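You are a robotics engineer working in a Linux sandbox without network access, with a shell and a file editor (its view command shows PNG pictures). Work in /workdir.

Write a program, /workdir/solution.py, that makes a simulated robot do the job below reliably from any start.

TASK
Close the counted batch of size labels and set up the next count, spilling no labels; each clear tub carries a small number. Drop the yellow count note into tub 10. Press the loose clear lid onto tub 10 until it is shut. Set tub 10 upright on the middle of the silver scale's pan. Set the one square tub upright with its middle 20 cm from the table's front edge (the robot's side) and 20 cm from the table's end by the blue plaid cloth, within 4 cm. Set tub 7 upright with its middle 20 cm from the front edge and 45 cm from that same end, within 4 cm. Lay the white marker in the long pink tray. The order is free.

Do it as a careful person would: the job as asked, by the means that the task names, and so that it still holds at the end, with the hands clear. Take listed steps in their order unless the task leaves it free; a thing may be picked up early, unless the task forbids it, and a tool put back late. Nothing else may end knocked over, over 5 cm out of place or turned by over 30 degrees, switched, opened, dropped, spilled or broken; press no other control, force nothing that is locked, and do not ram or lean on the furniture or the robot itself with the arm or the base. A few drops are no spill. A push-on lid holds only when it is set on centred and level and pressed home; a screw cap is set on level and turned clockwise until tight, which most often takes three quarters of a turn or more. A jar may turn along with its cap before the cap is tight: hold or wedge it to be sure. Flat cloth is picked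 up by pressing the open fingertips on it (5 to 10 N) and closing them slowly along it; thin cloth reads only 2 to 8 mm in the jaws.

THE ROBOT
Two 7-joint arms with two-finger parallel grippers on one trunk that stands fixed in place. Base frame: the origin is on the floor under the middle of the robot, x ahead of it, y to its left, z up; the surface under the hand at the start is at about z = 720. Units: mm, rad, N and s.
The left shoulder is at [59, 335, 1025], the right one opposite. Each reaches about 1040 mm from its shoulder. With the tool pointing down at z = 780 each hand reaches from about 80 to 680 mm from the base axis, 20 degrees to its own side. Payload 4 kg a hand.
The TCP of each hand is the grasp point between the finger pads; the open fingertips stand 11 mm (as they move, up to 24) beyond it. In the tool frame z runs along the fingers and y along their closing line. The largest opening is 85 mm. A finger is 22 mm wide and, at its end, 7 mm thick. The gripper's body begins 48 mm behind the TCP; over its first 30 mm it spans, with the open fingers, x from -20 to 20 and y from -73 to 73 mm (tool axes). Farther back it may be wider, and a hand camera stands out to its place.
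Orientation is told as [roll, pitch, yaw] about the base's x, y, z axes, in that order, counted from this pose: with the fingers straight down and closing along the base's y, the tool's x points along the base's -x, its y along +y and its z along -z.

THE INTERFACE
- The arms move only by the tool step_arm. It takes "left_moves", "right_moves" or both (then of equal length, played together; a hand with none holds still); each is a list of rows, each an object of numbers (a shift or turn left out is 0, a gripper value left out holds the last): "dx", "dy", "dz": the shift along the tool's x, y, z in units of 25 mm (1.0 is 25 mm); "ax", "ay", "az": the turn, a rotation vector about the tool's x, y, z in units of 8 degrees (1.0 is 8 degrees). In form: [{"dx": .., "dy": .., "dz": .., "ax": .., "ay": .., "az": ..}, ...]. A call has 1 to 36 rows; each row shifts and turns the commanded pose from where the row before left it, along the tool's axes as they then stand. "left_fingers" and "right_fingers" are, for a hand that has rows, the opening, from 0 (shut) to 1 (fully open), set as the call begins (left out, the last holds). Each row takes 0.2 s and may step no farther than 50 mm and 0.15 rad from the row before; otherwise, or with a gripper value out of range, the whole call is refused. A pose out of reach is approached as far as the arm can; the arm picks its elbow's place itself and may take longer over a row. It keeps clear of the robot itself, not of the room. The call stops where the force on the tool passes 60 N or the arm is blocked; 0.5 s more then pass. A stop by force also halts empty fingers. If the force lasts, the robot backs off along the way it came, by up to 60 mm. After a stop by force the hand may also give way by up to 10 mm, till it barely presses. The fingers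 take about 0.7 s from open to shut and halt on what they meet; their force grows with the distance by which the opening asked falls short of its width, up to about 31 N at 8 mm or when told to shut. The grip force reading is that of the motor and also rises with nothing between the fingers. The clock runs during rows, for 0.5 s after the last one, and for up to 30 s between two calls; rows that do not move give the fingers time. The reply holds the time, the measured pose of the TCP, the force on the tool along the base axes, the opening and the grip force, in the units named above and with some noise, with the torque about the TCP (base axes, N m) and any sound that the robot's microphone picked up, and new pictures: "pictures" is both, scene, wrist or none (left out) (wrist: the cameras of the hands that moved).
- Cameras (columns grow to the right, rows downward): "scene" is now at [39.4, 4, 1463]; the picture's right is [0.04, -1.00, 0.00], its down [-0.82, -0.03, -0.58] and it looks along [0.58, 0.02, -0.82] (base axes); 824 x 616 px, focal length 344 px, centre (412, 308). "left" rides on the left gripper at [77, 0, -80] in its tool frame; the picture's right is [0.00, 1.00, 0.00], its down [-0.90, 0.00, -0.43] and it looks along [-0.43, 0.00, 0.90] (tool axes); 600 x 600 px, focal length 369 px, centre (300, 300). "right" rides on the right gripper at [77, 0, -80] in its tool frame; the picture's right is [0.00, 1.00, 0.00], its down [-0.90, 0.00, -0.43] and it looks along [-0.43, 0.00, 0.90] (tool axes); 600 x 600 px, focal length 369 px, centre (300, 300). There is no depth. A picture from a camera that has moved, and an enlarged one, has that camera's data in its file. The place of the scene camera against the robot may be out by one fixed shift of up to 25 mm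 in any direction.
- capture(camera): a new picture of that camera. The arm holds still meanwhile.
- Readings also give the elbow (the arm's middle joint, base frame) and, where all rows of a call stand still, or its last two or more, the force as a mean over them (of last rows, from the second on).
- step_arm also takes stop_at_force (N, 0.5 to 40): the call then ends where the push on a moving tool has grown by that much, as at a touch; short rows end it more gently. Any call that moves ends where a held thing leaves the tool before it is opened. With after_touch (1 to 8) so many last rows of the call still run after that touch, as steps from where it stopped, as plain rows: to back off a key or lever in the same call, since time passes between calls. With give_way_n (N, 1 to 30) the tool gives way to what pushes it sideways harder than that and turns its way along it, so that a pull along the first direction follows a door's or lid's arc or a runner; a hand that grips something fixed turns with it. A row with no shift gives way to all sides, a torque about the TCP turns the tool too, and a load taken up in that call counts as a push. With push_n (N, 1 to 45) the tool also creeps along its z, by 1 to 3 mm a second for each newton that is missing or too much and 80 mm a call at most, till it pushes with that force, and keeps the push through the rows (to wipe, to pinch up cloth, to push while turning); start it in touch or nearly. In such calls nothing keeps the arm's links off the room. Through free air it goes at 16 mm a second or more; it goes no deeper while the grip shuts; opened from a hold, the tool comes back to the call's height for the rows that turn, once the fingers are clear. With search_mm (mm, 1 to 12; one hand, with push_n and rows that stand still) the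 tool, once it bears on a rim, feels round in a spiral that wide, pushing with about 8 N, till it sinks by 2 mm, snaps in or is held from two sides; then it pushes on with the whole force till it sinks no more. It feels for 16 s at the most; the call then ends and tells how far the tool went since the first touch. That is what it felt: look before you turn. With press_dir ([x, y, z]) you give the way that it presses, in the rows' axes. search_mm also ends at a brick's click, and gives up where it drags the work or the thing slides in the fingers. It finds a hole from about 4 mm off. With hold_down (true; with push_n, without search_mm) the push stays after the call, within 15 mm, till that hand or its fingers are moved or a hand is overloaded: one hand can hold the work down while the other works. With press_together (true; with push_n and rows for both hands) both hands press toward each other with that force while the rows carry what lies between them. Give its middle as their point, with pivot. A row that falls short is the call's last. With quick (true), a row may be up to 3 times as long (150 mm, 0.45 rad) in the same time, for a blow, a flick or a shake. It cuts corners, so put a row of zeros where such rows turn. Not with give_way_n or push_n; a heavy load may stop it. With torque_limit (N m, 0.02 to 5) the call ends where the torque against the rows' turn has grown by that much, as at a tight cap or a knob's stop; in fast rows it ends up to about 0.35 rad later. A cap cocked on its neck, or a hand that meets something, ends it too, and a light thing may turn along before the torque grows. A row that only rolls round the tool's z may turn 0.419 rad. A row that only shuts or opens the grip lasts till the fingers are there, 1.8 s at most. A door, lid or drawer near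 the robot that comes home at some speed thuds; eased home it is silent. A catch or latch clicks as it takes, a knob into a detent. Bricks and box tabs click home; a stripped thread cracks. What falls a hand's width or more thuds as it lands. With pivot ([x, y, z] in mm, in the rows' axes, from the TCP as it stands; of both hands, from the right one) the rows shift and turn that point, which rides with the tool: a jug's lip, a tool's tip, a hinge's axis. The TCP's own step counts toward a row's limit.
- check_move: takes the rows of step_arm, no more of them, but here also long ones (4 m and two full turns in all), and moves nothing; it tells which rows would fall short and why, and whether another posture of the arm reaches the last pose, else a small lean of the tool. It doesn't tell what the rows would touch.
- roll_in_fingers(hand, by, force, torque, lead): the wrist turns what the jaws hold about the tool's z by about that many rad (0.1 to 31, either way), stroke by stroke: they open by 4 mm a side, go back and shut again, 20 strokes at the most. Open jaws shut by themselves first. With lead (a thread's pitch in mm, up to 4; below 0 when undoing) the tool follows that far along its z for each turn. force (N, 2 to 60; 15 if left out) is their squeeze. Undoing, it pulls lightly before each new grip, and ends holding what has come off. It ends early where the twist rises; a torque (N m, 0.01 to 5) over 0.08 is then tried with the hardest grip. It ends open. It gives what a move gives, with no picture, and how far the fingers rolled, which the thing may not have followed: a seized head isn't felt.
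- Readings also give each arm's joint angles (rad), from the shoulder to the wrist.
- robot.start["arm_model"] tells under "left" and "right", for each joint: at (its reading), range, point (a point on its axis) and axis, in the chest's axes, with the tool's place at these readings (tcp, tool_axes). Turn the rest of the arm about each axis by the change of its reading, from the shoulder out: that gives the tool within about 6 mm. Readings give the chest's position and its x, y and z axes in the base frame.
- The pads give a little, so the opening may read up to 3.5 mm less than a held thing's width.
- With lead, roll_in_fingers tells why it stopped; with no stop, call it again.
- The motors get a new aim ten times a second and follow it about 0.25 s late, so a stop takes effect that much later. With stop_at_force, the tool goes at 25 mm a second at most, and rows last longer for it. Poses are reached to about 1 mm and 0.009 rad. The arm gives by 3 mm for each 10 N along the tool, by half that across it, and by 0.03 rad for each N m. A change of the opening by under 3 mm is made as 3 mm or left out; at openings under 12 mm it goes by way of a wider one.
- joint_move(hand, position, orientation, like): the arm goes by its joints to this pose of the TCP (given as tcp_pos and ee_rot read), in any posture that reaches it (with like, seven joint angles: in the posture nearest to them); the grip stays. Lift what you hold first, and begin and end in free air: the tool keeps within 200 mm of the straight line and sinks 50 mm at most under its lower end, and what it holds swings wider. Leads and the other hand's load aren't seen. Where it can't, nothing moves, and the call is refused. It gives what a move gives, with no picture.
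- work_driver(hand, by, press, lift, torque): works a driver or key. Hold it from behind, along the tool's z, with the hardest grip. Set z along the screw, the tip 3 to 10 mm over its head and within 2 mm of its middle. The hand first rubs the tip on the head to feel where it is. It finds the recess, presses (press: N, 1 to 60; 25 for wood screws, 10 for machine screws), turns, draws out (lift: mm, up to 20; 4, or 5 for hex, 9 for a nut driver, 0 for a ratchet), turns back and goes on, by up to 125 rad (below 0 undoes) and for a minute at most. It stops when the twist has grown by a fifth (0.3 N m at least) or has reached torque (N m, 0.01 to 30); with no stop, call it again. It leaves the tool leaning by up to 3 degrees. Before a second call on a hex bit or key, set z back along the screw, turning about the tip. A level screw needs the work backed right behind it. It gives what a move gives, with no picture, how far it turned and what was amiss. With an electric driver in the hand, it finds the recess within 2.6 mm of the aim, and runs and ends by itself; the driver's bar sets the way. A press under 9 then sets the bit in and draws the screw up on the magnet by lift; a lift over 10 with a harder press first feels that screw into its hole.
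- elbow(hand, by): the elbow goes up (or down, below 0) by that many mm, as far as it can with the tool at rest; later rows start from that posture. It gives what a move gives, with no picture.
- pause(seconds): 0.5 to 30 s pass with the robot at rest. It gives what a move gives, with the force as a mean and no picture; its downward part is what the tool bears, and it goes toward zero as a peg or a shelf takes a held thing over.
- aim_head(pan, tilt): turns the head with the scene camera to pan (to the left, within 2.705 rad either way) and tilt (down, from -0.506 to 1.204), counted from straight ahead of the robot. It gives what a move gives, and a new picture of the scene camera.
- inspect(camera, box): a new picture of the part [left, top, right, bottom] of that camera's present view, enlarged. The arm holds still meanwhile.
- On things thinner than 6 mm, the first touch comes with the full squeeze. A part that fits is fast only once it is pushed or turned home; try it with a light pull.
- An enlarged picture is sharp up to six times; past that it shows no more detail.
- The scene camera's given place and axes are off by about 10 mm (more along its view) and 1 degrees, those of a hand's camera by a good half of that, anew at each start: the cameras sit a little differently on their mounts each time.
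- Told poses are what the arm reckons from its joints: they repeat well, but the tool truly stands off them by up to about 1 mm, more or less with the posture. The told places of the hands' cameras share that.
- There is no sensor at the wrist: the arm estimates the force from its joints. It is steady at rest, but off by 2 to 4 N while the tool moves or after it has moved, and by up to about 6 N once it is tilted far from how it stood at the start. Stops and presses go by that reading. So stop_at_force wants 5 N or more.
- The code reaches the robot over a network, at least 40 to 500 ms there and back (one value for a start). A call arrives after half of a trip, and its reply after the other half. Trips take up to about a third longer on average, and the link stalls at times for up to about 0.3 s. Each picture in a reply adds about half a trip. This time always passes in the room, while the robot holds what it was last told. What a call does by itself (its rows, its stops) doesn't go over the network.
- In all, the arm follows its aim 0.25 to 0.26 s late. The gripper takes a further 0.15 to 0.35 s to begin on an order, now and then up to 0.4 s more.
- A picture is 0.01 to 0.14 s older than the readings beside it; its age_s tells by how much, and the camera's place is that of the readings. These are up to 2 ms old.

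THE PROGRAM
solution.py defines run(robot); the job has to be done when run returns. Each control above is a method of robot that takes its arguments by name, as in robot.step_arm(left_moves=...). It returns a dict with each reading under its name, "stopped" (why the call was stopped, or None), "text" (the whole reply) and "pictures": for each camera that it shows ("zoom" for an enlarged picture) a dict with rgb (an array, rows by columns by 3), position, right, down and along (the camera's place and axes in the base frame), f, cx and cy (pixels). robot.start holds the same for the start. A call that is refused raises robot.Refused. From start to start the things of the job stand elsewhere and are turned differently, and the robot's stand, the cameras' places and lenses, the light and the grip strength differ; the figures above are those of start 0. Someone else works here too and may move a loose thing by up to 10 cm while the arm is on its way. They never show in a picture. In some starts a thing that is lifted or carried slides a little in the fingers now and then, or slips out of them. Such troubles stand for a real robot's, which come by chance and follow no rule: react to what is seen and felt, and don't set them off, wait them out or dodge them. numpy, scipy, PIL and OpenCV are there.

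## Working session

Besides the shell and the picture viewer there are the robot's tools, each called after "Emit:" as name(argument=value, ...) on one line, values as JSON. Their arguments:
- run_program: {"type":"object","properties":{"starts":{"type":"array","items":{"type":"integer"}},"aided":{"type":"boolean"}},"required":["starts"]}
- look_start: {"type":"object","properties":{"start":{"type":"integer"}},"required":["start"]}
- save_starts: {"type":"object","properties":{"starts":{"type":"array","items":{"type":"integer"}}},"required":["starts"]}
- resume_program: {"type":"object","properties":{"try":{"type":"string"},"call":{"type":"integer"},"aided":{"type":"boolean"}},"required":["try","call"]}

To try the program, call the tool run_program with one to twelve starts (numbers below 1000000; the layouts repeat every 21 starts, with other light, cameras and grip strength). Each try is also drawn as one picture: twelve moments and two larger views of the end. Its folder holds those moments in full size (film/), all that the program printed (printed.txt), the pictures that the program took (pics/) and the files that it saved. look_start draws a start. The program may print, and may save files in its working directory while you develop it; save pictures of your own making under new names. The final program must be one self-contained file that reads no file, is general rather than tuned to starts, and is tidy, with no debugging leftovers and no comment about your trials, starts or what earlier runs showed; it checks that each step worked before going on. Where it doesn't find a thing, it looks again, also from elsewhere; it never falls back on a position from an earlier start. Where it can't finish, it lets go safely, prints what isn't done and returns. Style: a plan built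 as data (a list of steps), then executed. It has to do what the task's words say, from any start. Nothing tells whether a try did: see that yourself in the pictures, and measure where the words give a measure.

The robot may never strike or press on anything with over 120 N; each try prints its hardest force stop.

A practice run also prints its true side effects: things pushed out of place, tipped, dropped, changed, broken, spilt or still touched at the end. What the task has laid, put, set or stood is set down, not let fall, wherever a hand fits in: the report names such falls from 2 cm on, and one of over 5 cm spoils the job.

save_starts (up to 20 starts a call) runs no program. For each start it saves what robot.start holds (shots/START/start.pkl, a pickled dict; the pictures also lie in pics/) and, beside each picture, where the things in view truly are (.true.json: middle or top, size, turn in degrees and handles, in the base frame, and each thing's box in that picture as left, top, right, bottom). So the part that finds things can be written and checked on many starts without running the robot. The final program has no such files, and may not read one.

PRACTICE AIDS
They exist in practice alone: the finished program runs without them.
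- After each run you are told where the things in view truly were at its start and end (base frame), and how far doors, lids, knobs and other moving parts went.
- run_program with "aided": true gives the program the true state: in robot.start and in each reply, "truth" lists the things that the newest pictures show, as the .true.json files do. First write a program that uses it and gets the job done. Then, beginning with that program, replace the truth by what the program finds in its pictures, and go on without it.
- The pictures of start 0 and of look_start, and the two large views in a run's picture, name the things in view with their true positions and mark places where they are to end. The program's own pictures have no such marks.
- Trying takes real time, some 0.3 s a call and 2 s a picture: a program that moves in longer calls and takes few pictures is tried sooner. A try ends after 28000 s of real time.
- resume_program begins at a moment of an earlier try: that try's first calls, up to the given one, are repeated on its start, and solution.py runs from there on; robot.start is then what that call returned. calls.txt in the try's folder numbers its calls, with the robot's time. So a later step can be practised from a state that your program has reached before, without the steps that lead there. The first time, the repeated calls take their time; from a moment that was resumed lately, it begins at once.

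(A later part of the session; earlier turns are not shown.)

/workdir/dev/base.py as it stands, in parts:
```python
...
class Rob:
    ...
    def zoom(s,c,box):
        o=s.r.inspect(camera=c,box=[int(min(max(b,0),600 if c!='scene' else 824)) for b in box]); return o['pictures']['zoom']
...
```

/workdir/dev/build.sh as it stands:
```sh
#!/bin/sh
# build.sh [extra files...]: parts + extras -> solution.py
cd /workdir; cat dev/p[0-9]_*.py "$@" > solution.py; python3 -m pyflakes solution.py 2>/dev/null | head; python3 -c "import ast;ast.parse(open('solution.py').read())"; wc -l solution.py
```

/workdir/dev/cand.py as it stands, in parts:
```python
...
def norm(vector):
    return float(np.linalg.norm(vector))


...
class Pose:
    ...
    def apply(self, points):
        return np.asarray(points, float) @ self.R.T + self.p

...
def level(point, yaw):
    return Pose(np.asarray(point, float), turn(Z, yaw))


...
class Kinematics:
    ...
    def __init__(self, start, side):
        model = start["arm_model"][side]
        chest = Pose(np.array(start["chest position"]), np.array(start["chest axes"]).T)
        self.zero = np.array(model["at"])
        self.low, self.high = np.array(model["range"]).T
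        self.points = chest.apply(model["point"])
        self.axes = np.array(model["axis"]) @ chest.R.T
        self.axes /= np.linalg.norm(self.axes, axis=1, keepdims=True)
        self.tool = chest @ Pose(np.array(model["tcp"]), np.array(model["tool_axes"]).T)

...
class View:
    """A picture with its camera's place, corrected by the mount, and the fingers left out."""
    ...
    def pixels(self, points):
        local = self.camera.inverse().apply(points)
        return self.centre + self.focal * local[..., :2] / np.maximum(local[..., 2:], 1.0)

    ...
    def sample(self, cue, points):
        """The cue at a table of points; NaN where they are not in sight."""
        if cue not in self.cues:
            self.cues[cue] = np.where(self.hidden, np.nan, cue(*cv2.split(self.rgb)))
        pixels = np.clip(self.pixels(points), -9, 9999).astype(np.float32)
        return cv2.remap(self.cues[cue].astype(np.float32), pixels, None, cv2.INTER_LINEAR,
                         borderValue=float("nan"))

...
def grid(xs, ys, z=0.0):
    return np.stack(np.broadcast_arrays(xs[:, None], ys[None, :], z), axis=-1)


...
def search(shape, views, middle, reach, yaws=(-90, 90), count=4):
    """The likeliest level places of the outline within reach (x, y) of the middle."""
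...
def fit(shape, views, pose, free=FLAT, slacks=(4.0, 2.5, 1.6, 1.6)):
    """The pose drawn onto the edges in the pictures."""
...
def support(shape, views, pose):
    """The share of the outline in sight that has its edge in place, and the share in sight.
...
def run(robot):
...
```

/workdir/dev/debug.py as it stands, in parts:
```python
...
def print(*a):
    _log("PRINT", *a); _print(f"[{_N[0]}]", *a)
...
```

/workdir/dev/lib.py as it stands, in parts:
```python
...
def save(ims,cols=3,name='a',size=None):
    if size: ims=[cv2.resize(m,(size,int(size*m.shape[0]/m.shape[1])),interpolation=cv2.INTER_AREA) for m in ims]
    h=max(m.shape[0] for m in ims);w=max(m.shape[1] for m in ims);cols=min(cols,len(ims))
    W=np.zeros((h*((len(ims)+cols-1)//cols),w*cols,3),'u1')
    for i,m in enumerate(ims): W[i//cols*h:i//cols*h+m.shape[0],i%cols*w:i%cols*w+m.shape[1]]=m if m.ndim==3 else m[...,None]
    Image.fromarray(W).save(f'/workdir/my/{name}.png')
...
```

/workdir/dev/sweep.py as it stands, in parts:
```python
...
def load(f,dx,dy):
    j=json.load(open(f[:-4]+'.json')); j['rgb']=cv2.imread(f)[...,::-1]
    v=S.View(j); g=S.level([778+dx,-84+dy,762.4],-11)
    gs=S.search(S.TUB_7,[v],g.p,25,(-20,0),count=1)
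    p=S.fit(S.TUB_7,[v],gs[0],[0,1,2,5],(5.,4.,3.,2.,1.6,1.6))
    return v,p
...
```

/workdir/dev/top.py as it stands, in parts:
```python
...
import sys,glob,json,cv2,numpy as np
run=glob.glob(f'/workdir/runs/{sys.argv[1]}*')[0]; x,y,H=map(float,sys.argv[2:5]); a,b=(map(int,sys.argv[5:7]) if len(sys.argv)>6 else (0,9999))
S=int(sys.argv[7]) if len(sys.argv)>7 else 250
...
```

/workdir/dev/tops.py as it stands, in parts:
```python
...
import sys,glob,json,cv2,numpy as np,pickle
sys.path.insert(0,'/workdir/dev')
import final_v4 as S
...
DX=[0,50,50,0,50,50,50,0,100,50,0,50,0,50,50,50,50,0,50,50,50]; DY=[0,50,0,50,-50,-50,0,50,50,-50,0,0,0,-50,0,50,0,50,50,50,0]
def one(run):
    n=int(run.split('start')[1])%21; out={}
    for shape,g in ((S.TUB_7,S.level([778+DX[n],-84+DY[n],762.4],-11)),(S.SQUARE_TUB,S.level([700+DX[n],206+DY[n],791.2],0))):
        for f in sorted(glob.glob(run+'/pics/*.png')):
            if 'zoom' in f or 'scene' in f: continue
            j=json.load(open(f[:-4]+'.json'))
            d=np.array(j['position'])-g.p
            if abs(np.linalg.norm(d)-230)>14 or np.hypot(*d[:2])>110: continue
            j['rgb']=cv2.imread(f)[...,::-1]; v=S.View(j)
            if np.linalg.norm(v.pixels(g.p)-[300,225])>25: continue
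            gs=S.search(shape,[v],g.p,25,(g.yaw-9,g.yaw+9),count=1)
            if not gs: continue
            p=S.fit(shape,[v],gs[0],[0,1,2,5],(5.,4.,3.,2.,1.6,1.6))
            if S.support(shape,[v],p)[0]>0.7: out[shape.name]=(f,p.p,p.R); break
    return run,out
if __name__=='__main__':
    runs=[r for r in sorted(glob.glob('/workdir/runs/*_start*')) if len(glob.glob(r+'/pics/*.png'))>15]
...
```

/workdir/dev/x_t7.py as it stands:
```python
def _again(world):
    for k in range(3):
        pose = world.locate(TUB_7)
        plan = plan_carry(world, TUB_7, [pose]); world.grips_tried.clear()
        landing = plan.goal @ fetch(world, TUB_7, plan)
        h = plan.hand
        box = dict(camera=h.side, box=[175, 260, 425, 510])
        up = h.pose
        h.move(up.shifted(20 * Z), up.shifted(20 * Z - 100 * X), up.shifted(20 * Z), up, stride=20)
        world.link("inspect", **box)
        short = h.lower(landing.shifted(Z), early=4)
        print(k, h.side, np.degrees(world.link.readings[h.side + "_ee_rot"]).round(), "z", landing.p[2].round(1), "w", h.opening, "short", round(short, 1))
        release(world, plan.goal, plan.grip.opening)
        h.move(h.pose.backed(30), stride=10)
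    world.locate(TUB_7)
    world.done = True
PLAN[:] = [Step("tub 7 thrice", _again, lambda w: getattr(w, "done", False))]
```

View /workdir/my/a.png

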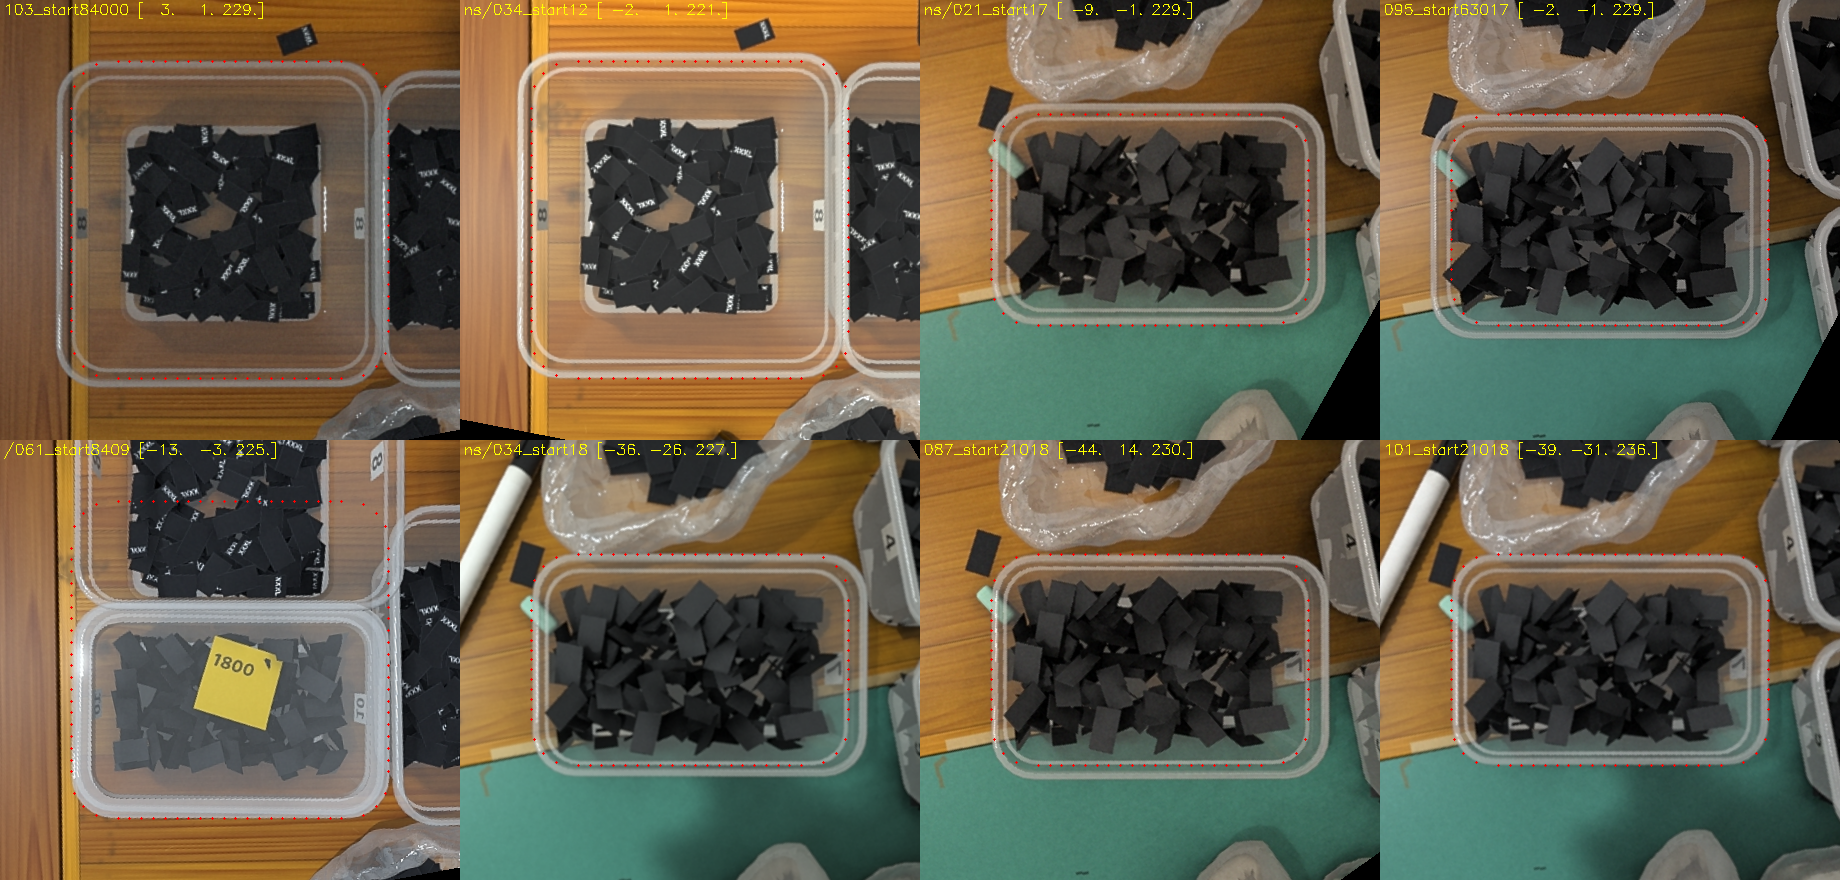

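```bash
cd /workdir && sed -i 's/print(k, h.side,/print(k, h.side, plan.grip.hold.apply([0,0,TIP]).round(),/' dev/x_t7.py && sh dev/build.sh dev/x_t7.py
```

```text
1656 solution.py
```

Emit:
run_program(starts=[105000,105003,105008,105005,105011,105018], aided=true)

```text
start 105000: the program ran to its end; ended at 233 s after 108 calls; force stops 0; side effects: none; picture: runs/105_start105000/film.png
truly, at the start (base frame, mm): count note middle [490.0, 260.0, 721.0], its own corners [[461.0, 273.0, 722.0], [476.0, 232.0, 722.0], [519.0, 247.0, 720.0], [504.0, 288.0, 720.0]], 100% lying open; number 10 tub middle [490.0, 40.0, 749.0], turned -90.0 degrees; kitchen scale pan top [438.0, -300.0, 738.0], turned -90.0 degrees; marker pen middle [684.0, 8.0, 727.0], turned -37.0 degrees; pen tray top [575.0, -299.0, 724.0], turned 92.0 degrees; number 7 tub middle [778.0, -84.0, 742.0], turned -101.0 degrees; square number 8 tub middle [699.0, 207.0, 756.0], turned -90.0 degrees; tub lid middle [450.0, -120.0, 723.0], turned -90.0 degrees; kitchen scale middle [420.0, -300.0, 729.0], turned -90.0 degrees; long pink tray middle [575.0, -299.0, 725.0], turned 92.0 degrees; xxxl size label middle [642.0, 182.0, 728.0], its own corners [[648.0, 194.0, 730.0], [636.0, 194.0, 725.0], [635.0, 170.0, 726.0], [648.0, 170.0, 733.0]], 100% lying open; xxxl size label middle [648.0, 174.0, 729.0], its own corners [[644.0, 187.0, 727.0], [657.0, 185.0, 731.0], [653.0, 161.0, 731.0], [640.0, 163.0, 728.0]], 100% lying open; xxxl size label middle [650.0, 214.0, 729.0], its own corners [[659.0, 224.0, 730.0], [645.0, 227.0, 729.0], [641.0, 203.0, 728.0], [654.0, 201.0, 730.0]], 100% lying open; xxxl size label middle [649.0, 176.0, 728.0], its own corners [[659.0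, 167.0, 730.0], [662.0, 181.0, 730.0], [640.0, 186.0, 725.0], [637.0, 172.0, 725.0]], 100% lying open; xxl size label middle [651.0, 198.0, 727.0], its own corners [[653.0, 184.0, 726.0], [640.0, 190.0, 725.0], [649.0, 212.0, 728.0], [662.0, 206.0, 728.0]], 100% lying open; xxxl size label middle [661.0, 207.0, 732.0], its own corners [[648.0, 205.0, 733.0], [657.0, 194.0, 734.0], [675.0, 210.0, 730.0], [665.0, 221.0, 731.0]], 100% lying open
truly, at the end (base frame, mm): count note middle [490.0, 260.0, 721.0], its own corners [[461.0, 273.0, 722.0], [476.0, 232.0, 722.0], [519.0, 247.0, 720.0], [504.0, 288.0, 720.0]], 100% lying open; number 10 tub middle [490.0, 40.0, 749.0], turned -90.0 degrees; kitchen scale pan top [438.0, -300.0, 738.0], turned -90.0 degrees; marker pen middle [684.0, 8.0, 727.0], turned -37.0 degrees; pen tray top [575.0, -299.0, 724.0], turned 92.0 degrees; number 7 tub middle [777.0, -77.0, 742.0], turned -101.0 degrees; work table top [665.0, -350.0, 720.0], turned -90.0 degrees; square number 8 tub middle [699.0, 207.0, 756.0], turned -90.0 degrees; kitchen scale tare button middle [334.0, -355.0, 739.0], slid to -0.0 (shut 0.0, open 2.0); count slip middle [580.0, -481.0, 724.0], its own corners [[592.0, -489.0, 725.0], [586.0, -468.0, 725.0], [569.0, -473.0, 725.0], [575.0, -494.0, 725.0]], 100% lying open; kitchen scale middle [420.0, -300.0, 729.0], turned -90.0 degrees; filled mailing bag middle [670.0, -413.0, 765.0]; long pink tray middle [575.0, -299.0, 725.0], turned 92.0 degrees
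truly, parts that move: kitchen scale tare button slides from 0 (shut) to 2 (open) mm: -0 at the start, -0 to -0 on the way, -0 at the end
0 right [-22. -46.  -8.] [ 11.  -0. -11.] z 777.8 w 7.2 short 0.0
1 right [-22. -46.  -8.] [ 11.  -0. -11.] z 778.2 w 7.2 short 0.5
2 right [-22. -46.  -8.] [ 11.  -0. -11.] z 778.9 w 7.2 short -0.1
All steps are done.

start 105003: the program ran to its end; ended at 207 s after 110 calls; force stops 0; side effects: none; picture: runs/105_start105003/film.png
truly, at the start (base frame, mm): count note middle [490.0, 310.0, 721.0], its own corners [[461.0, 323.0, 722.0], [476.0, 282.0, 722.0], [519.0, 297.0, 720.0], [504.0, 338.0, 720.0]], 100% lying open; number 10 tub middle [378.0, 97.0, 749.0], turned -96.0 degrees; kitchen scale pan top [438.0, -250.0, 738.0], turned -90.0 degrees; marker pen middle [684.0, 58.0, 727.0], turned -37.0 degrees; pen tray top [576.0, -185.0, 724.0], turned -90.0 degrees; number 7 tub middle [778.0, -34.0, 742.0], turned -101.0 degrees; square number 8 tub middle [699.0, 257.0, 756.0], turned -90.0 degrees; tub lid middle [450.0, -70.0, 723.0], turned -90.0 degrees; kitchen scale middle [420.0, -250.0, 729.0], turned -90.0 degrees; long pink tray middle [576.0, -185.0, 725.0], turned -90.0 degrees; count slip middle [577.0, -3.0, 724.0], its own corners [[565.0, 5.0, 725.0], [570.0, -16.0, 725.0], [588.0, -11.0, 725.0], [583.0, 10.0, 725.0]], 100% lying open; kitchen scale tare button middle [334.0, -305.0, 739.0], slid to -0.0 (shut 0.0, open 2.0); tape tag middle [633.0, 10.0, 721.0], turned -72.0 degrees; eraser middle [704.0, 12.0, 723.0], turned -57.0 degrees; xxxl size label middle [642.0, 232.0, 728.0], its own corners [[648.0, 244.0, 730.0], [636.0, 244.0, 725.0], [635.0, 220.0, 726.0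], [648.0, 220.0, 733.0]], 100% lying open; xxxl size label middle [648.0, 224.0, 729.0], its own corners [[644.0, 237.0, 727.0], [657.0, 235.0, 731.0], [653.0, 211.0, 731.0], [640.0, 213.0, 728.0]], 100% lying open
truly, at the end (base frame, mm): count note middle [490.0, 310.0, 721.0], its own corners [[461.0, 323.0, 722.0], [476.0, 282.0, 722.0], [519.0, 297.0, 720.0], [504.0, 338.0, 720.0]], 100% lying open; number 10 tub middle [378.0, 97.0, 749.0], turned -96.0 degrees; kitchen scale pan top [438.0, -250.0, 738.0], turned -90.0 degrees; marker pen middle [684.0, 58.0, 727.0], turned -37.0 degrees; pen tray top [576.0, -185.0, 724.0], turned -90.0 degrees; number 7 tub middle [775.0, -29.0, 742.0], turned -102.0 degrees; square number 8 tub middle [699.0, 257.0, 756.0], turned -90.0 degrees; kitchen scale tare button middle [334.0, -305.0, 739.0], slid to -0.0 (shut 0.0, open 2.0); kitchen scale middle [420.0, -250.0, 729.0], turned -90.0 degrees; filled mailing bag middle [670.0, -363.0, 765.0]
truly, parts that move: kitchen scale tare button slides from 0 (shut) to 2 (open) mm: -0 at the start, -0 to -0 on the way, -0 at the end
0 right [-21. -47.  -6.] [ 11. -12. -14.] z 779.1 w 7.1 short 0.5
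1 right [-21. -47.  -6.] [ 11. -12. -14.] z 779.2 w 7.1 short -0.2
2 right [-21. -47.  -6.] [ 11. -12. -14.] z 779.3 w 7.1 short -0.6
All steps are done.

start 105008: the program ran to its end; ended at 222 s after 111 calls; force stops 0; side effects: none; picture: runs/105_start105008/film.png
truly, at the start (base frame, mm): count note middle [590.0, 310.0, 721.0], its own corners [[561.0, 323.0, 722.0], [576.0, 281.0, 722.0], [619.0, 297.0, 720.0], [604.0, 338.0, 720.0]], 100% lying open; number 10 tub middle [487.0, 70.0, 749.0], turned 99.0 degrees; kitchen scale pan top [538.0, -250.0, 738.0], turned -90.0 degrees; marker pen middle [784.0, 58.0, 727.0], turned -37.0 degrees; pen tray top [675.0, -185.0, 724.0], turned -90.0 degrees; number 7 tub middle [878.0, -34.0, 742.0], turned -101.0 degrees; work table top [765.0, -300.0, 720.0], turned -90.0 degrees; square number 8 tub middle [800.0, 256.0, 756.0], turned -90.0 degrees; kitchen scale middle [520.0, -250.0, 729.0], turned -90.0 degrees; tub lid middle [550.0, -70.0, 723.0], turned -90.0 degrees; kitchen scale tare button middle [434.0, -305.0, 739.0], slid to -0.0 (shut 0.0, open 2.0); xxxl size label middle [742.0, 232.0, 728.0], its own corners [[749.0, 244.0, 730.0], [736.0, 243.0, 725.0], [735.0, 220.0, 726.0], [748.0, 220.0, 733.0]], 100% lying open; xxxl size label middle [748.0, 224.0, 729.0], its own corners [[744.0, 237.0, 727.0], [757.0, 235.0, 731.0], [753.0, 211.0, 731.0], [740.0, 213.0, 728.0]], 100% lying open; xxxl size label middle [750.0, 264.0, 729.0], its own corners [[759.0, 274.0, 730.0], [745.0, 277.0, 729.0], [741.0, 253.0, 728.0], [754.0, 251.0, 730.0]], 100% lying open; xxl size label middle [751.0, 248.0, 727.0], its own corners [[753.0, 234.0, 726.0], [740.0, 240.0, 725.0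], [749.0, 262.0, 728.0], [762.0, 256.0, 728.0]], 100% lying open; xxxl size label middle [748.0, 293.0, 727.0], its own corners [[753.0, 306.0, 725.0], [739.0, 304.0, 725.0], [742.0, 280.0, 727.0], [756.0, 282.0, 728.0]], 100% lying open
truly, at the end (base frame, mm): count note middle [590.0, 310.0, 721.0], its own corners [[561.0, 323.0, 722.0], [576.0, 281.0, 722.0], [619.0, 297.0, 720.0], [604.0, 338.0, 720.0]], 100% lying open; number 10 tub middle [487.0, 70.0, 749.0], turned 99.0 degrees; kitchen scale pan top [538.0, -250.0, 738.0], turned -90.0 degrees; marker pen middle [784.0, 58.0, 727.0], turned -37.0 degrees; pen tray top [675.0, -185.0, 724.0], turned -90.0 degrees; number 7 tub middle [879.0, -31.0, 742.0], turned -101.0 degrees; work table top [765.0, -300.0, 720.0], turned -90.0 degrees; square number 8 tub middle [800.0, 256.0, 756.0], turned -90.0 degrees; kitchen scale tare button middle [434.0, -305.0, 739.0], slid to -0.0 (shut 0.0, open 2.0); kitchen scale middle [520.0, -250.0, 729.0], turned -90.0 degrees
truly, parts that move: kitchen scale tare button slides from 0 (shut) to 2 (open) mm: -0 at the start, -0 to -0 on the way, -0 at the end
0 right [-21. -47.  -3.] [ 12. -24. -16.] z 780.4 w 7.1 short 0.4
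1 right [  2. -47.  -3.] [ 12. -25. -16.] z 780.5 w 7.1 short -0.2
2 right [  2. -47.  -3.] [ 12. -25. -16.] z 781.7 w 7.1 short 0.2
All steps are done.

start 105005: the program ran to its end; ended at 221 s after 108 calls; force stops 0; side effects: none; picture: runs/105_start105005/film.png
truly, at the start (base frame, mm): count note middle [540.0, 210.0, 721.0], its own corners [[511.0, 223.0, 722.0], [526.0, 182.0, 722.0], [569.0, 197.0, 720.0], [554.0, 238.0, 720.0]], 100% lying open; number 10 tub middle [495.0, -28.0, 749.0], turned -91.0 degrees; kitchen scale pan top [488.0, -350.0, 738.0], turned -90.0 degrees; marker pen middle [734.0, -42.0, 727.0], turned -37.0 degrees; pen tray top [625.0, -285.0, 724.0], turned -90.0 degrees; number 7 tub middle [828.0, -134.0, 742.0], turned -101.0 degrees; square number 8 tub middle [750.0, 156.0, 756.0], turned -90.0 degrees; xxxl size label middle [692.0, 132.0, 728.0], its own corners [[698.0, 144.0, 730.0], [686.0, 143.0, 725.0], [685.0, 120.0, 726.0], [698.0, 120.0, 733.0]], 100% lying open; xxxl size label middle [700.0, 164.0, 729.0], its own corners [[709.0, 174.0, 730.0], [695.0, 177.0, 729.0], [691.0, 153.0, 728.0], [704.0, 151.0, 730.0]], 100% lying open; xxxl size label middle [697.0, 193.0, 727.0], its own corners [[703.0, 206.0, 725.0], [689.0, 204.0, 725.0], [692.0, 180.0, 727.0], [706.0, 182.0, 728.0]], 100% lying open; xxxl size label middle [705.0, 186.0, 730.0], its own corners [[709.0, 172.0, 731.0], [718.0, 182.0, 733.0], [702.0, 199.0, 728.0], [692.0, 189.0, 728.0]], 100% lying open; xxxl size label middle [700.0, 182.0, 726.0], its own corners [[712.0, 174.0, 726.0], [699.0, 169.0, 728.0], [689.0, 190.0, 725.0], [702.0, 196.0, 726.0]], 100% lying open; xxxl size label middle [707.0, 158.0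, 731.0], its own corners [[699.0, 147.0, 732.0], [693.0, 159.0, 732.0], [715.0, 169.0, 730.0], [721.0, 156.0, 730.0]], 100% lying open; xxxl size label middle [698.0, 124.0, 729.0], its own corners [[694.0, 137.0, 727.0], [707.0, 135.0, 731.0], [703.0, 111.0, 731.0], [690.0, 113.0, 728.0]], 100% lying open; xxl size label middle [701.0, 148.0, 727.0], its own corners [[703.0, 134.0, 726.0], [690.0, 140.0, 725.0], [699.0, 162.0, 728.0], [712.0, 156.0, 728.0]], 100% lying open; xxxl size label middle [699.0, 126.0, 728.0], its own corners [[709.0, 117.0, 730.0], [712.0, 131.0, 730.0], [690.0, 135.0, 725.0], [687.0, 122.0, 725.0]], 100% lying open
truly, at the end (base frame, mm): count note middle [540.0, 210.0, 721.0], its own corners [[511.0, 223.0, 722.0], [526.0, 182.0, 722.0], [569.0, 197.0, 720.0], [554.0, 238.0, 720.0]], 100% lying open; number 10 tub middle [495.0, -28.0, 749.0], turned -91.0 degrees; kitchen scale pan top [488.0, -350.0, 738.0], turned -90.0 degrees; marker pen middle [734.0, -42.0, 727.0], turned -37.0 degrees; pen tray top [625.0, -285.0, 724.0], turned -90.0 degrees; number 7 tub middle [829.0, -130.0, 742.0], turned -101.0 degrees; square number 8 tub middle [750.0, 156.0, 756.0], turned -90.0 degrees; kitchen scale tare button middle [384.0, -405.0, 739.0], slid to -0.0 (shut 0.0, open 2.0); kitchen scale middle [470.0, -350.0, 729.0], turned -90.0 degrees; filled mailing bag middle [720.0, -463.0, 765.0]
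truly, parts that move: kitchen scale tare button slides from 0 (shut) to 2 (open) mm: -0 at the start, -0 to -0 on the way, -0 at the end
0 right [-21. -47.  -6.] [ 11. -12. -13.] z 780.2 w 7.2 short -0.3
1 right [-21. -47.  -6.] [ 11. -12. -13.] z 779.2 w 7.2 short 0.2
2 right [-21. -47.  -6.] [ 11. -11. -13.] z 779.4 w 7.2 short 0.7
All steps are done.

start 105011: the program ran to its end; ended at 233 s after 108 calls; force stops 0; side effects: none; picture: runs/105_start105011/film.png
truly, at the start (base frame, mm): count note middle [540.0, 260.0, 721.0], its own corners [[511.0, 273.0, 722.0], [526.0, 232.0, 722.0], [569.0, 247.0, 720.0], [554.0, 288.0, 720.0]], 100% lying open; number 10 tub middle [482.0, 59.0, 749.0], turned -152.0 degrees; kitchen scale pan top [488.0, -300.0, 738.0], turned -90.0 degrees; marker pen middle [734.0, 8.0, 727.0], turned -37.0 degrees; pen tray top [625.0, -235.0, 724.0], turned -90.0 degrees; number 7 tub middle [828.0, -84.0, 742.0], turned -101.0 degrees; square number 8 tub middle [750.0, 206.0, 756.0], turned -90.0 degrees; tub lid middle [500.0, -120.0, 723.0], turned -90.0 degrees; long pink tray middle [625.0, -235.0, 725.0], turned -90.0 degrees; kitchen scale middle [470.0, -300.0, 729.0], turned -90.0 degrees; count slip middle [626.0, -53.0, 724.0], its own corners [[615.0, -45.0, 725.0], [620.0, -66.0, 725.0], [638.0, -62.0, 725.0], [633.0, -40.0, 725.0]], 100% lying open; tape tag middle [683.0, -40.0, 721.0], turned -72.0 degrees; kitchen scale tare button middle [384.0, -355.0, 739.0], slid to -0.0 (shut 0.0, open 2.0); eraser middle [754.0, -38.0, 723.0], turned -57.0 degrees; stray blank label middle [752.0, -8.0, 721.0], its own corners [[740.0, -15.0, 721.0], [752.0, -22.0, 721.0], [764.0, -1.0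, 721.0], [751.0, 6.0, 721.0]], 100% lying open; filled mailing bag middle [720.0, -413.0, 765.0]
truly, at the end (base frame, mm): count note middle [540.0, 260.0, 721.0], its own corners [[511.0, 273.0, 722.0], [526.0, 232.0, 722.0], [569.0, 247.0, 720.0], [554.0, 288.0, 720.0]], 100% lying open; number 10 tub middle [482.0, 59.0, 749.0], turned -152.0 degrees; kitchen scale pan top [488.0, -300.0, 738.0], turned -90.0 degrees; marker pen middle [734.0, 8.0, 727.0], turned -37.0 degrees; pen tray top [625.0, -235.0, 724.0], turned -90.0 degrees; number 7 tub middle [830.0, -79.0, 742.0], turned -100.0 degrees; square number 8 tub middle [750.0, 206.0, 756.0], turned -90.0 degrees; kitchen scale tare button middle [384.0, -355.0, 739.0], slid to -0.0 (shut 0.0, open 2.0); kitchen scale middle [470.0, -300.0, 729.0], turned -90.0 degrees; filled mailing bag middle [720.0, -413.0, 765.0]
truly, parts that move: kitchen scale tare button slides from 0 (shut) to 2 (open) mm: -0 at the start, -0 to -0 on the way, -0 at the end
0 right [-21. -47.  -6.] [ 11. -12. -13.] z 779.8 w 7.3 short -0.1
1 right [-21. -47.  -6.] [ 11. -12. -13.] z 779.8 w 7.3 short -0.4
2 right [-21. -47.  -6.] [ 12. -12. -12.] z 779.5 w 7.3 short 0.1
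All steps are done.

start 105018: the program ran to its end; ended at 243 s after 112 calls; force stops 0; side effects: none; picture: runs/105_start105018/film.png
truly, at the start (base frame, mm): count note middle [540.0, 310.0, 721.0], its own corners [[511.0, 323.0, 722.0], [526.0, 282.0, 722.0], [569.0, 297.0, 720.0], [554.0, 338.0, 720.0]], 100% lying open; number 10 tub middle [487.0, 102.0, 749.0], turned -87.0 degrees; kitchen scale pan top [488.0, -250.0, 738.0], turned -90.0 degrees; marker pen middle [734.0, 58.0, 727.0], turned -37.0 degrees; pen tray top [625.0, -185.0, 724.0], turned -90.0 degrees; number 7 tub middle [828.0, -34.0, 742.0], turned -101.0 degrees; square number 8 tub middle [750.0, 256.0, 756.0], turned -90.0 degrees; xxxl size label middle [692.0, 232.0, 728.0], its own corners [[699.0, 244.0, 730.0], [686.0, 243.0, 725.0], [685.0, 220.0, 726.0], [698.0, 220.0, 733.0]], 100% lying open; kitchen scale middle [470.0, -250.0, 729.0], turned -90.0 degrees; xxxl size label middle [698.0, 224.0, 729.0], its own corners [[694.0, 237.0, 727.0], [707.0, 235.0, 731.0], [703.0, 211.0, 731.0], [690.0, 213.0, 728.0]], 100% lying open; xxxl size label middle [700.0, 264.0, 729.0], its own corners [[709.0, 274.0, 730.0], [695.0, 277.0, 729.0], [691.0, 253.0, 728.0], [704.0, 251.0, 730.0]], 100% lying open; xxl size label middle [701.0, 248.0, 727.0], its own corners [[703.0, 234.0, 726.0], [690.0, 240.0, 725.0], [699.0, 262.0, 728.0], [712.0, 256.0, 728.0]], 100% lying open; xxxl size label middle [707.0, 258.0, 731.0], its own corners [[699.0, 247.0, 732.0], [693.0, 259.0, 732.0], [715.0, 269.0, 730.0], [721.0, 256.0, 730.0]], 100% lying open; xxxl size label middle [698.0, 293.0, 727.0], its own corners [[703.0, 306.0, 725.0], [689.0, 304.0, 725.0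], [692.0, 280.0, 727.0], [706.0, 282.0, 728.0]], 100% lying open; xxxl size label middle [705.0, 286.0, 730.0], its own corners [[709.0, 272.0, 731.0], [718.0, 282.0, 733.0], [702.0, 299.0, 728.0], [692.0, 289.0, 728.0]], 100% lying open; xxxl size label middle [700.0, 282.0, 726.0], its own corners [[712.0, 274.0, 726.0], [699.0, 269.0, 728.0], [689.0, 290.0, 725.0], [702.0, 296.0, 726.0]], 100% lying open
truly, at the end (base frame, mm): count note middle [540.0, 310.0, 721.0], its own corners [[511.0, 323.0, 722.0], [526.0, 282.0, 722.0], [569.0, 297.0, 720.0], [554.0, 338.0, 720.0]], 100% lying open; number 10 tub middle [487.0, 102.0, 749.0], turned -87.0 degrees; kitchen scale pan top [488.0, -250.0, 738.0], turned -90.0 degrees; marker pen middle [734.0, 58.0, 727.0], turned -37.0 degrees; pen tray top [625.0, -185.0, 724.0], turned -90.0 degrees; number 7 tub middle [832.0, -27.0, 742.0], turned -101.0 degrees; square number 8 tub middle [750.0, 256.0, 756.0], turned -90.0 degrees; kitchen scale tare button middle [384.0, -305.0, 739.0], slid to -0.0 (shut 0.0, open 2.0); kitchen scale middle [470.0, -250.0, 729.0], turned -90.0 degrees
truly, parts that move: kitchen scale tare button slides from 0 (shut) to 2 (open) mm: -0 at the start, -0 to -0 on the way, -0 at the end
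0 right [-21. -47.  -6.] [ 12. -12. -13.] z 779.8 w 7.2 short -0.8
1 right [-21. -47.  -6.] [ 11. -12. -13.] z 779.7 w 7.2 short -0.9
2 right [  2. -47.  -3.] [ 12. -25. -16.] z 779.8 w 7.2 short 0.0
All steps are done.
```

```bash
cd /workdir && cat > dev/heap2.py <<'E'
# heap2.py prefix: the overhead views of tub 7 in each try, warped to the tub
import sys,glob,json,cv2,numpy as np
sys.path.insert(0,'/workdir/dev')
import cand as S
from tops import DX,DY
from multiprocessing import Pool
us=np.arange(-82,82,1/3); vs=np.arange(-56,56,1/3)
def one(run):
    n=int(run.split('start')[1])%21; T=[]
    gs=[S.level([778+DX[n],-84+DY[n],762.4],-11),S.level([480+DX[n],50+DY[n],762.4],-11)]
    for f in sorted(glob.glob(run+'/pics/*.png')):
        if 'zoom' in f or 'scene' in f: continue
        j=json.load(open(f[:-4]+'.json'))
        for g in gs[:1] if len(glob.glob(run+'/pics/*.png'))<60 else gs:
            d=np.array(j['position'])-g.p
            if abs(np.linalg.norm(d)-230)>14 or np.hypot(*d[:2])>110: continue
            j['rgb']=cv2.imread(f)[...,::-1]; v=S.View(j)
            if np.linalg.norm(v.pixels(g.p)-[300,225])>30: continue
            ps=[S.fit(S.TUB_7,[v],q,[0,1,2,5],(5.,4.,3.,2.,1.6,1.6)) for q in S.search(S.TUB_7,[v],g.p,25,(-20,-2),count=1)]
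            if not ps or S.support(S.TUB_7,[v],ps[0])[0]<0.7: continue
            im=np.nan_to_num(np.stack([v.sample(c,ps[0].apply(S.grid(us,vs,-14))) for c in (lambda r,g,b:b,lambda r,g,b:g,lambda r,g,b:r)],-1))
            im=(np.clip(im/np.median(im)*.42,0,1)**.8*255).astype('u1').transpose(1,0,2)[::-1].copy()
            cv2.putText(im,run.split('start')[1]+' '+f.split('/')[-1][:5],(3,14),0,.5,(0,0,255),2); T.append(im)
    return T
if __name__=='__main__':
    R=Pool(4).map(one,sorted(glob.glob(f'/workdir/runs/{sys.argv[1]}*')))
    print([len(T) for T in R])
    T=[t for T in R if T for t in (T[0],T[-1])]
    while len(T)%4: T.append(T[0]*0)
    cv2.imwrite('/workdir/my/a.png',np.vstack([np.hstack(T[i:i+4]) for i in range(0,len(T),4)]))
E
python3 dev/heap2.py 105 && cp my/a.png my/b.png; python3 - <<'E'
import glob
from PIL import Image
o=Image.new('RGB',(6*330,330+330))
for i,r in enumerate(sorted(glob.glob('/workdir/runs/105*'))):
    z=sorted(glob.glob(r+'/pics/*zoom.png'))
    o.paste(Image.open(z[-3]).convert('RGB').resize((330,330)),(i*330,0))
    o.paste(Image.open(z[-1]).convert('RGB').resize((330,330)),(i*330,330))
o.save('/workdir/my/a.png')
E
```

```text
[4, 4, 4, 4, 4, 4]
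```

View /workdir/my/b.png

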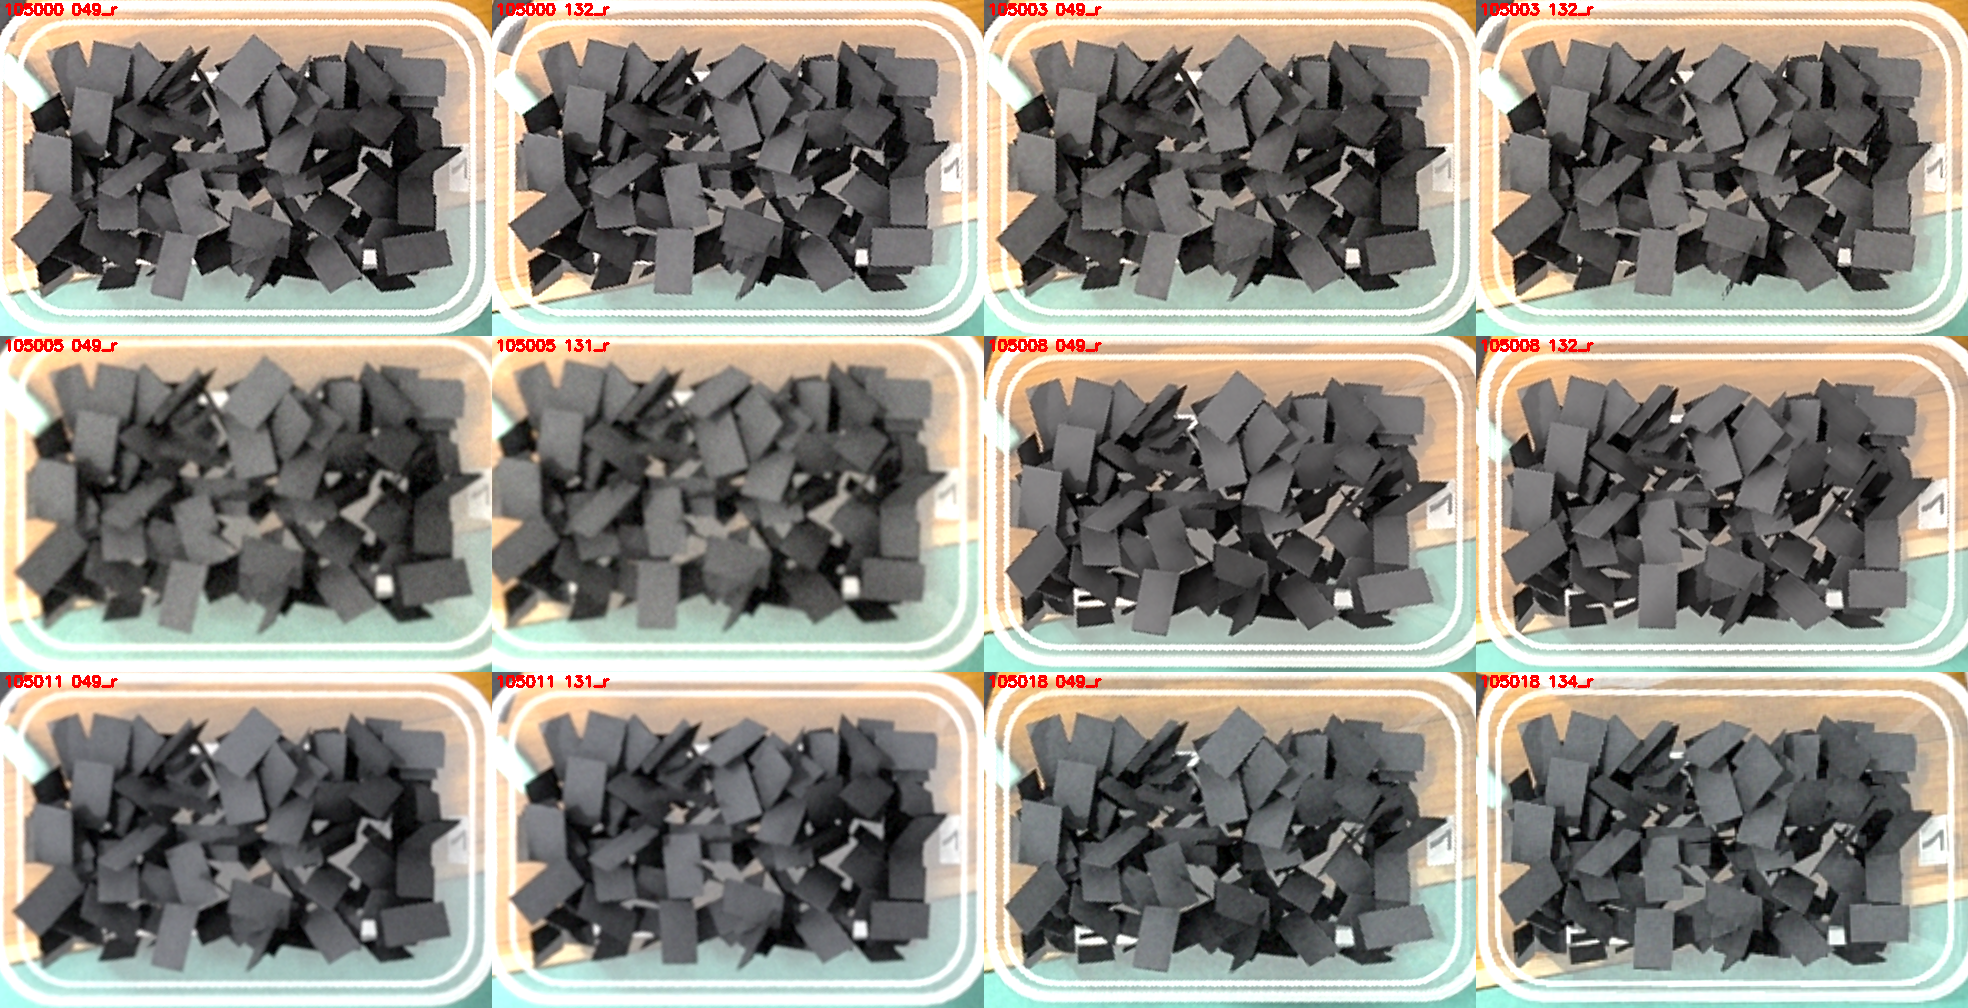

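View /workdir/my/a.png

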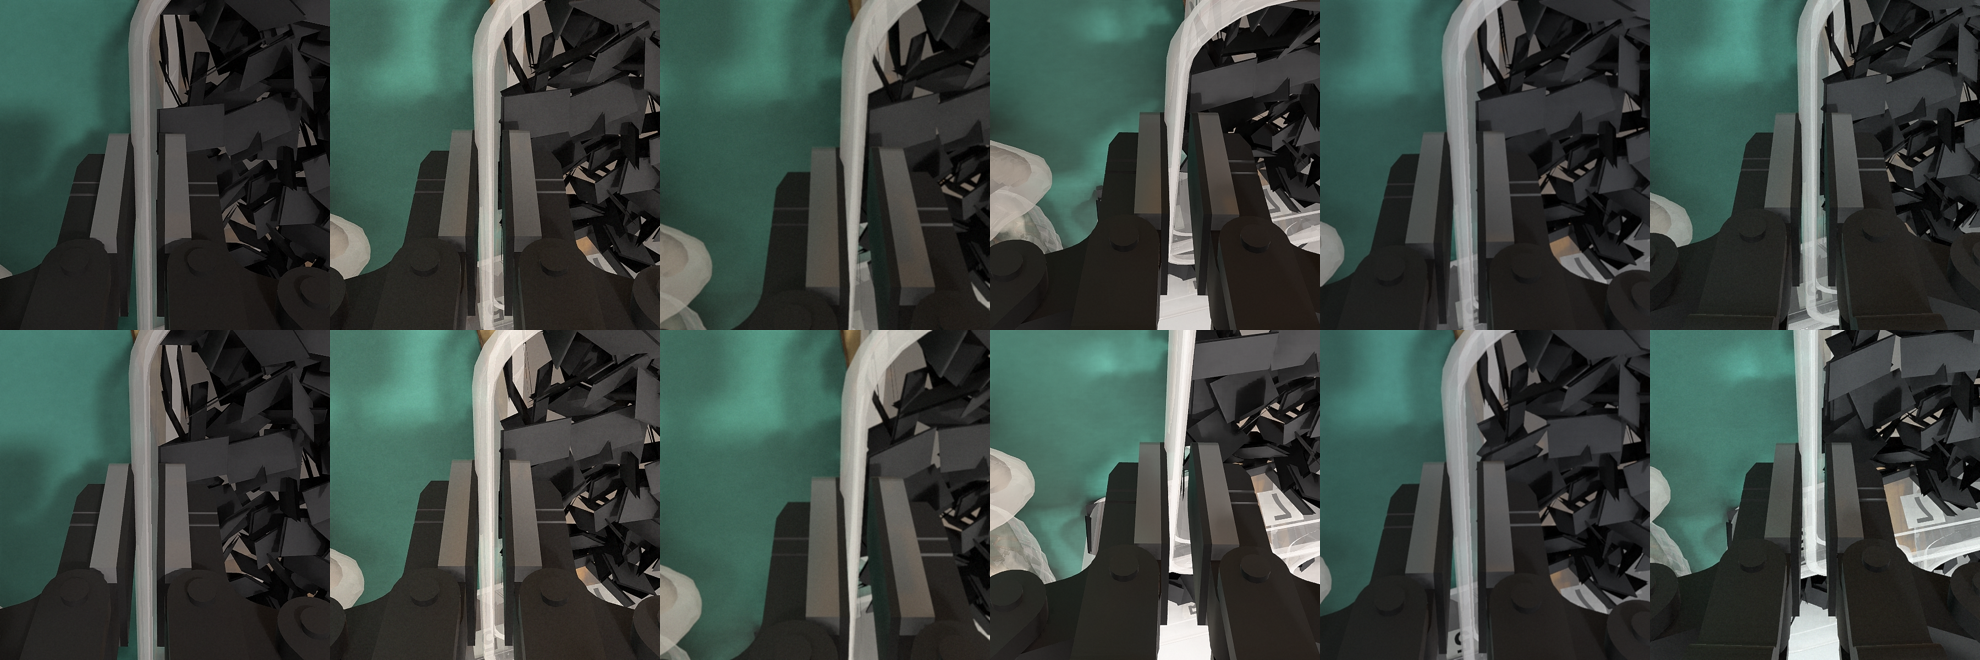

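```bash
cd /workdir && sh dev/build.sh && cp solution.py dev/final_v5.py && cp solution.py dev/cand.py && diff dev/final_v4.py dev/final_v5.py; awk 'length>100' solution.py | wc -l
```

```text
1639 solution.py
214a215,218
> def vivid(r, g, b):
>     return np.log(2 * np.maximum(np.maximum(r, g), b) - np.minimum(np.minimum(r, g), b) + 10)
> 
> 
1098c1102
< HEAP = 35.5                 # the labels in a tub lie up to this high over the table
---
> HEAP = 34.0                 # labels that leave the rim free lie less high over the table
1110,1111c1114,1134
< def wall_grips(shape, pose):
<     """An open tub is pinched by the middle of a wall, best the one toward the robot.
---
> def crowding(view, tub, rim):
>     """The cost of what shows by a point of the rim: labels inside it, and things outside."""
>     along = np.arange(-16.0, 17)
>     inside = view.sample(vivid, (tub @ rim).apply(grid(np.arange(-15.0, -6), along, -7)))
>     outside = view.sample(grey, (tub @ rim).apply(grid(np.arange(5.0, 24), along, -7)))
>     labels = patch([view], vivid, tub, (-35, 35), (-25, 25))
>     shares = np.mean(inside < labels + 0.45), np.mean(outside > 0.68)
>     return np.clip(np.subtract(shares, 0.1), 0, 0.4) @ (20, 15)
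> 
> 
> def place_on_wall(shape, pose, view, side):
>     """The cost and the point of one wall's rim that is best: free, near the middle, in front."""
>     deep, wide = np.array([shape.length, shape.width])[[side % 2, 1 - side % 2]] / 2
>     rims = [level((0, 0, 0), 90 * side) @ level((deep, part * (wide - shape.corner - 14), 0), 0)
>             for part in (-1, -0.5, 0, 0.5, 1)]
>     return min(((crowding(view, pose, rim) + norm(rim.p) / 10 + (pose.R @ rim.p)[0] / 30, rim.p)
>                 for rim in rims), key=lambda place: place[0])
> 
> 
> def wall_grips(shape, pose, view):
>     """An open tub is pinched by a wall, at a place where the view shows room for the fingers.
1113a1137
>     places = [place_on_wall(shape, pose, view, side) for side in range(4)]
1115,1116c1139
<         out = heading(90 * side)
<         half = (shape.length, shape.width)[side % 2] / 2 - 5
---
>         out, (cost, point) = heading(90 * side), places[side]
1119,1120c1142,1143
<         cost = abs(lean) / 15 + half / 40 + 3 * (pose.R @ out)[0]
<         yield Grip(tips_at(half * out + depth * axes[:, 2], axes), 20, (3, 11), cost)
---
>         hold = tips_at(point - 5 * out + depth * axes[:, 2], axes)
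>         yield Grip(hold, 20, (3, 11), cost + abs(lean) / 15)
1123c1146
< def rim_grips(shape, pose):
---
> def rim_grips(shape, pose, view):
1131c1154
< def barrel_grips(shape, pose):
---
> def barrel_grips(shape, pose, view):
1177c1200,1201
<     for hand, (number, grip) in product(world.hands, enumerate(GRIPS[shape](shape, start))):
---
>     grips = GRIPS[shape](shape, start, world.last_view)
>     for hand, (number, grip) in product(world.hands, enumerate(grips)):
0
```

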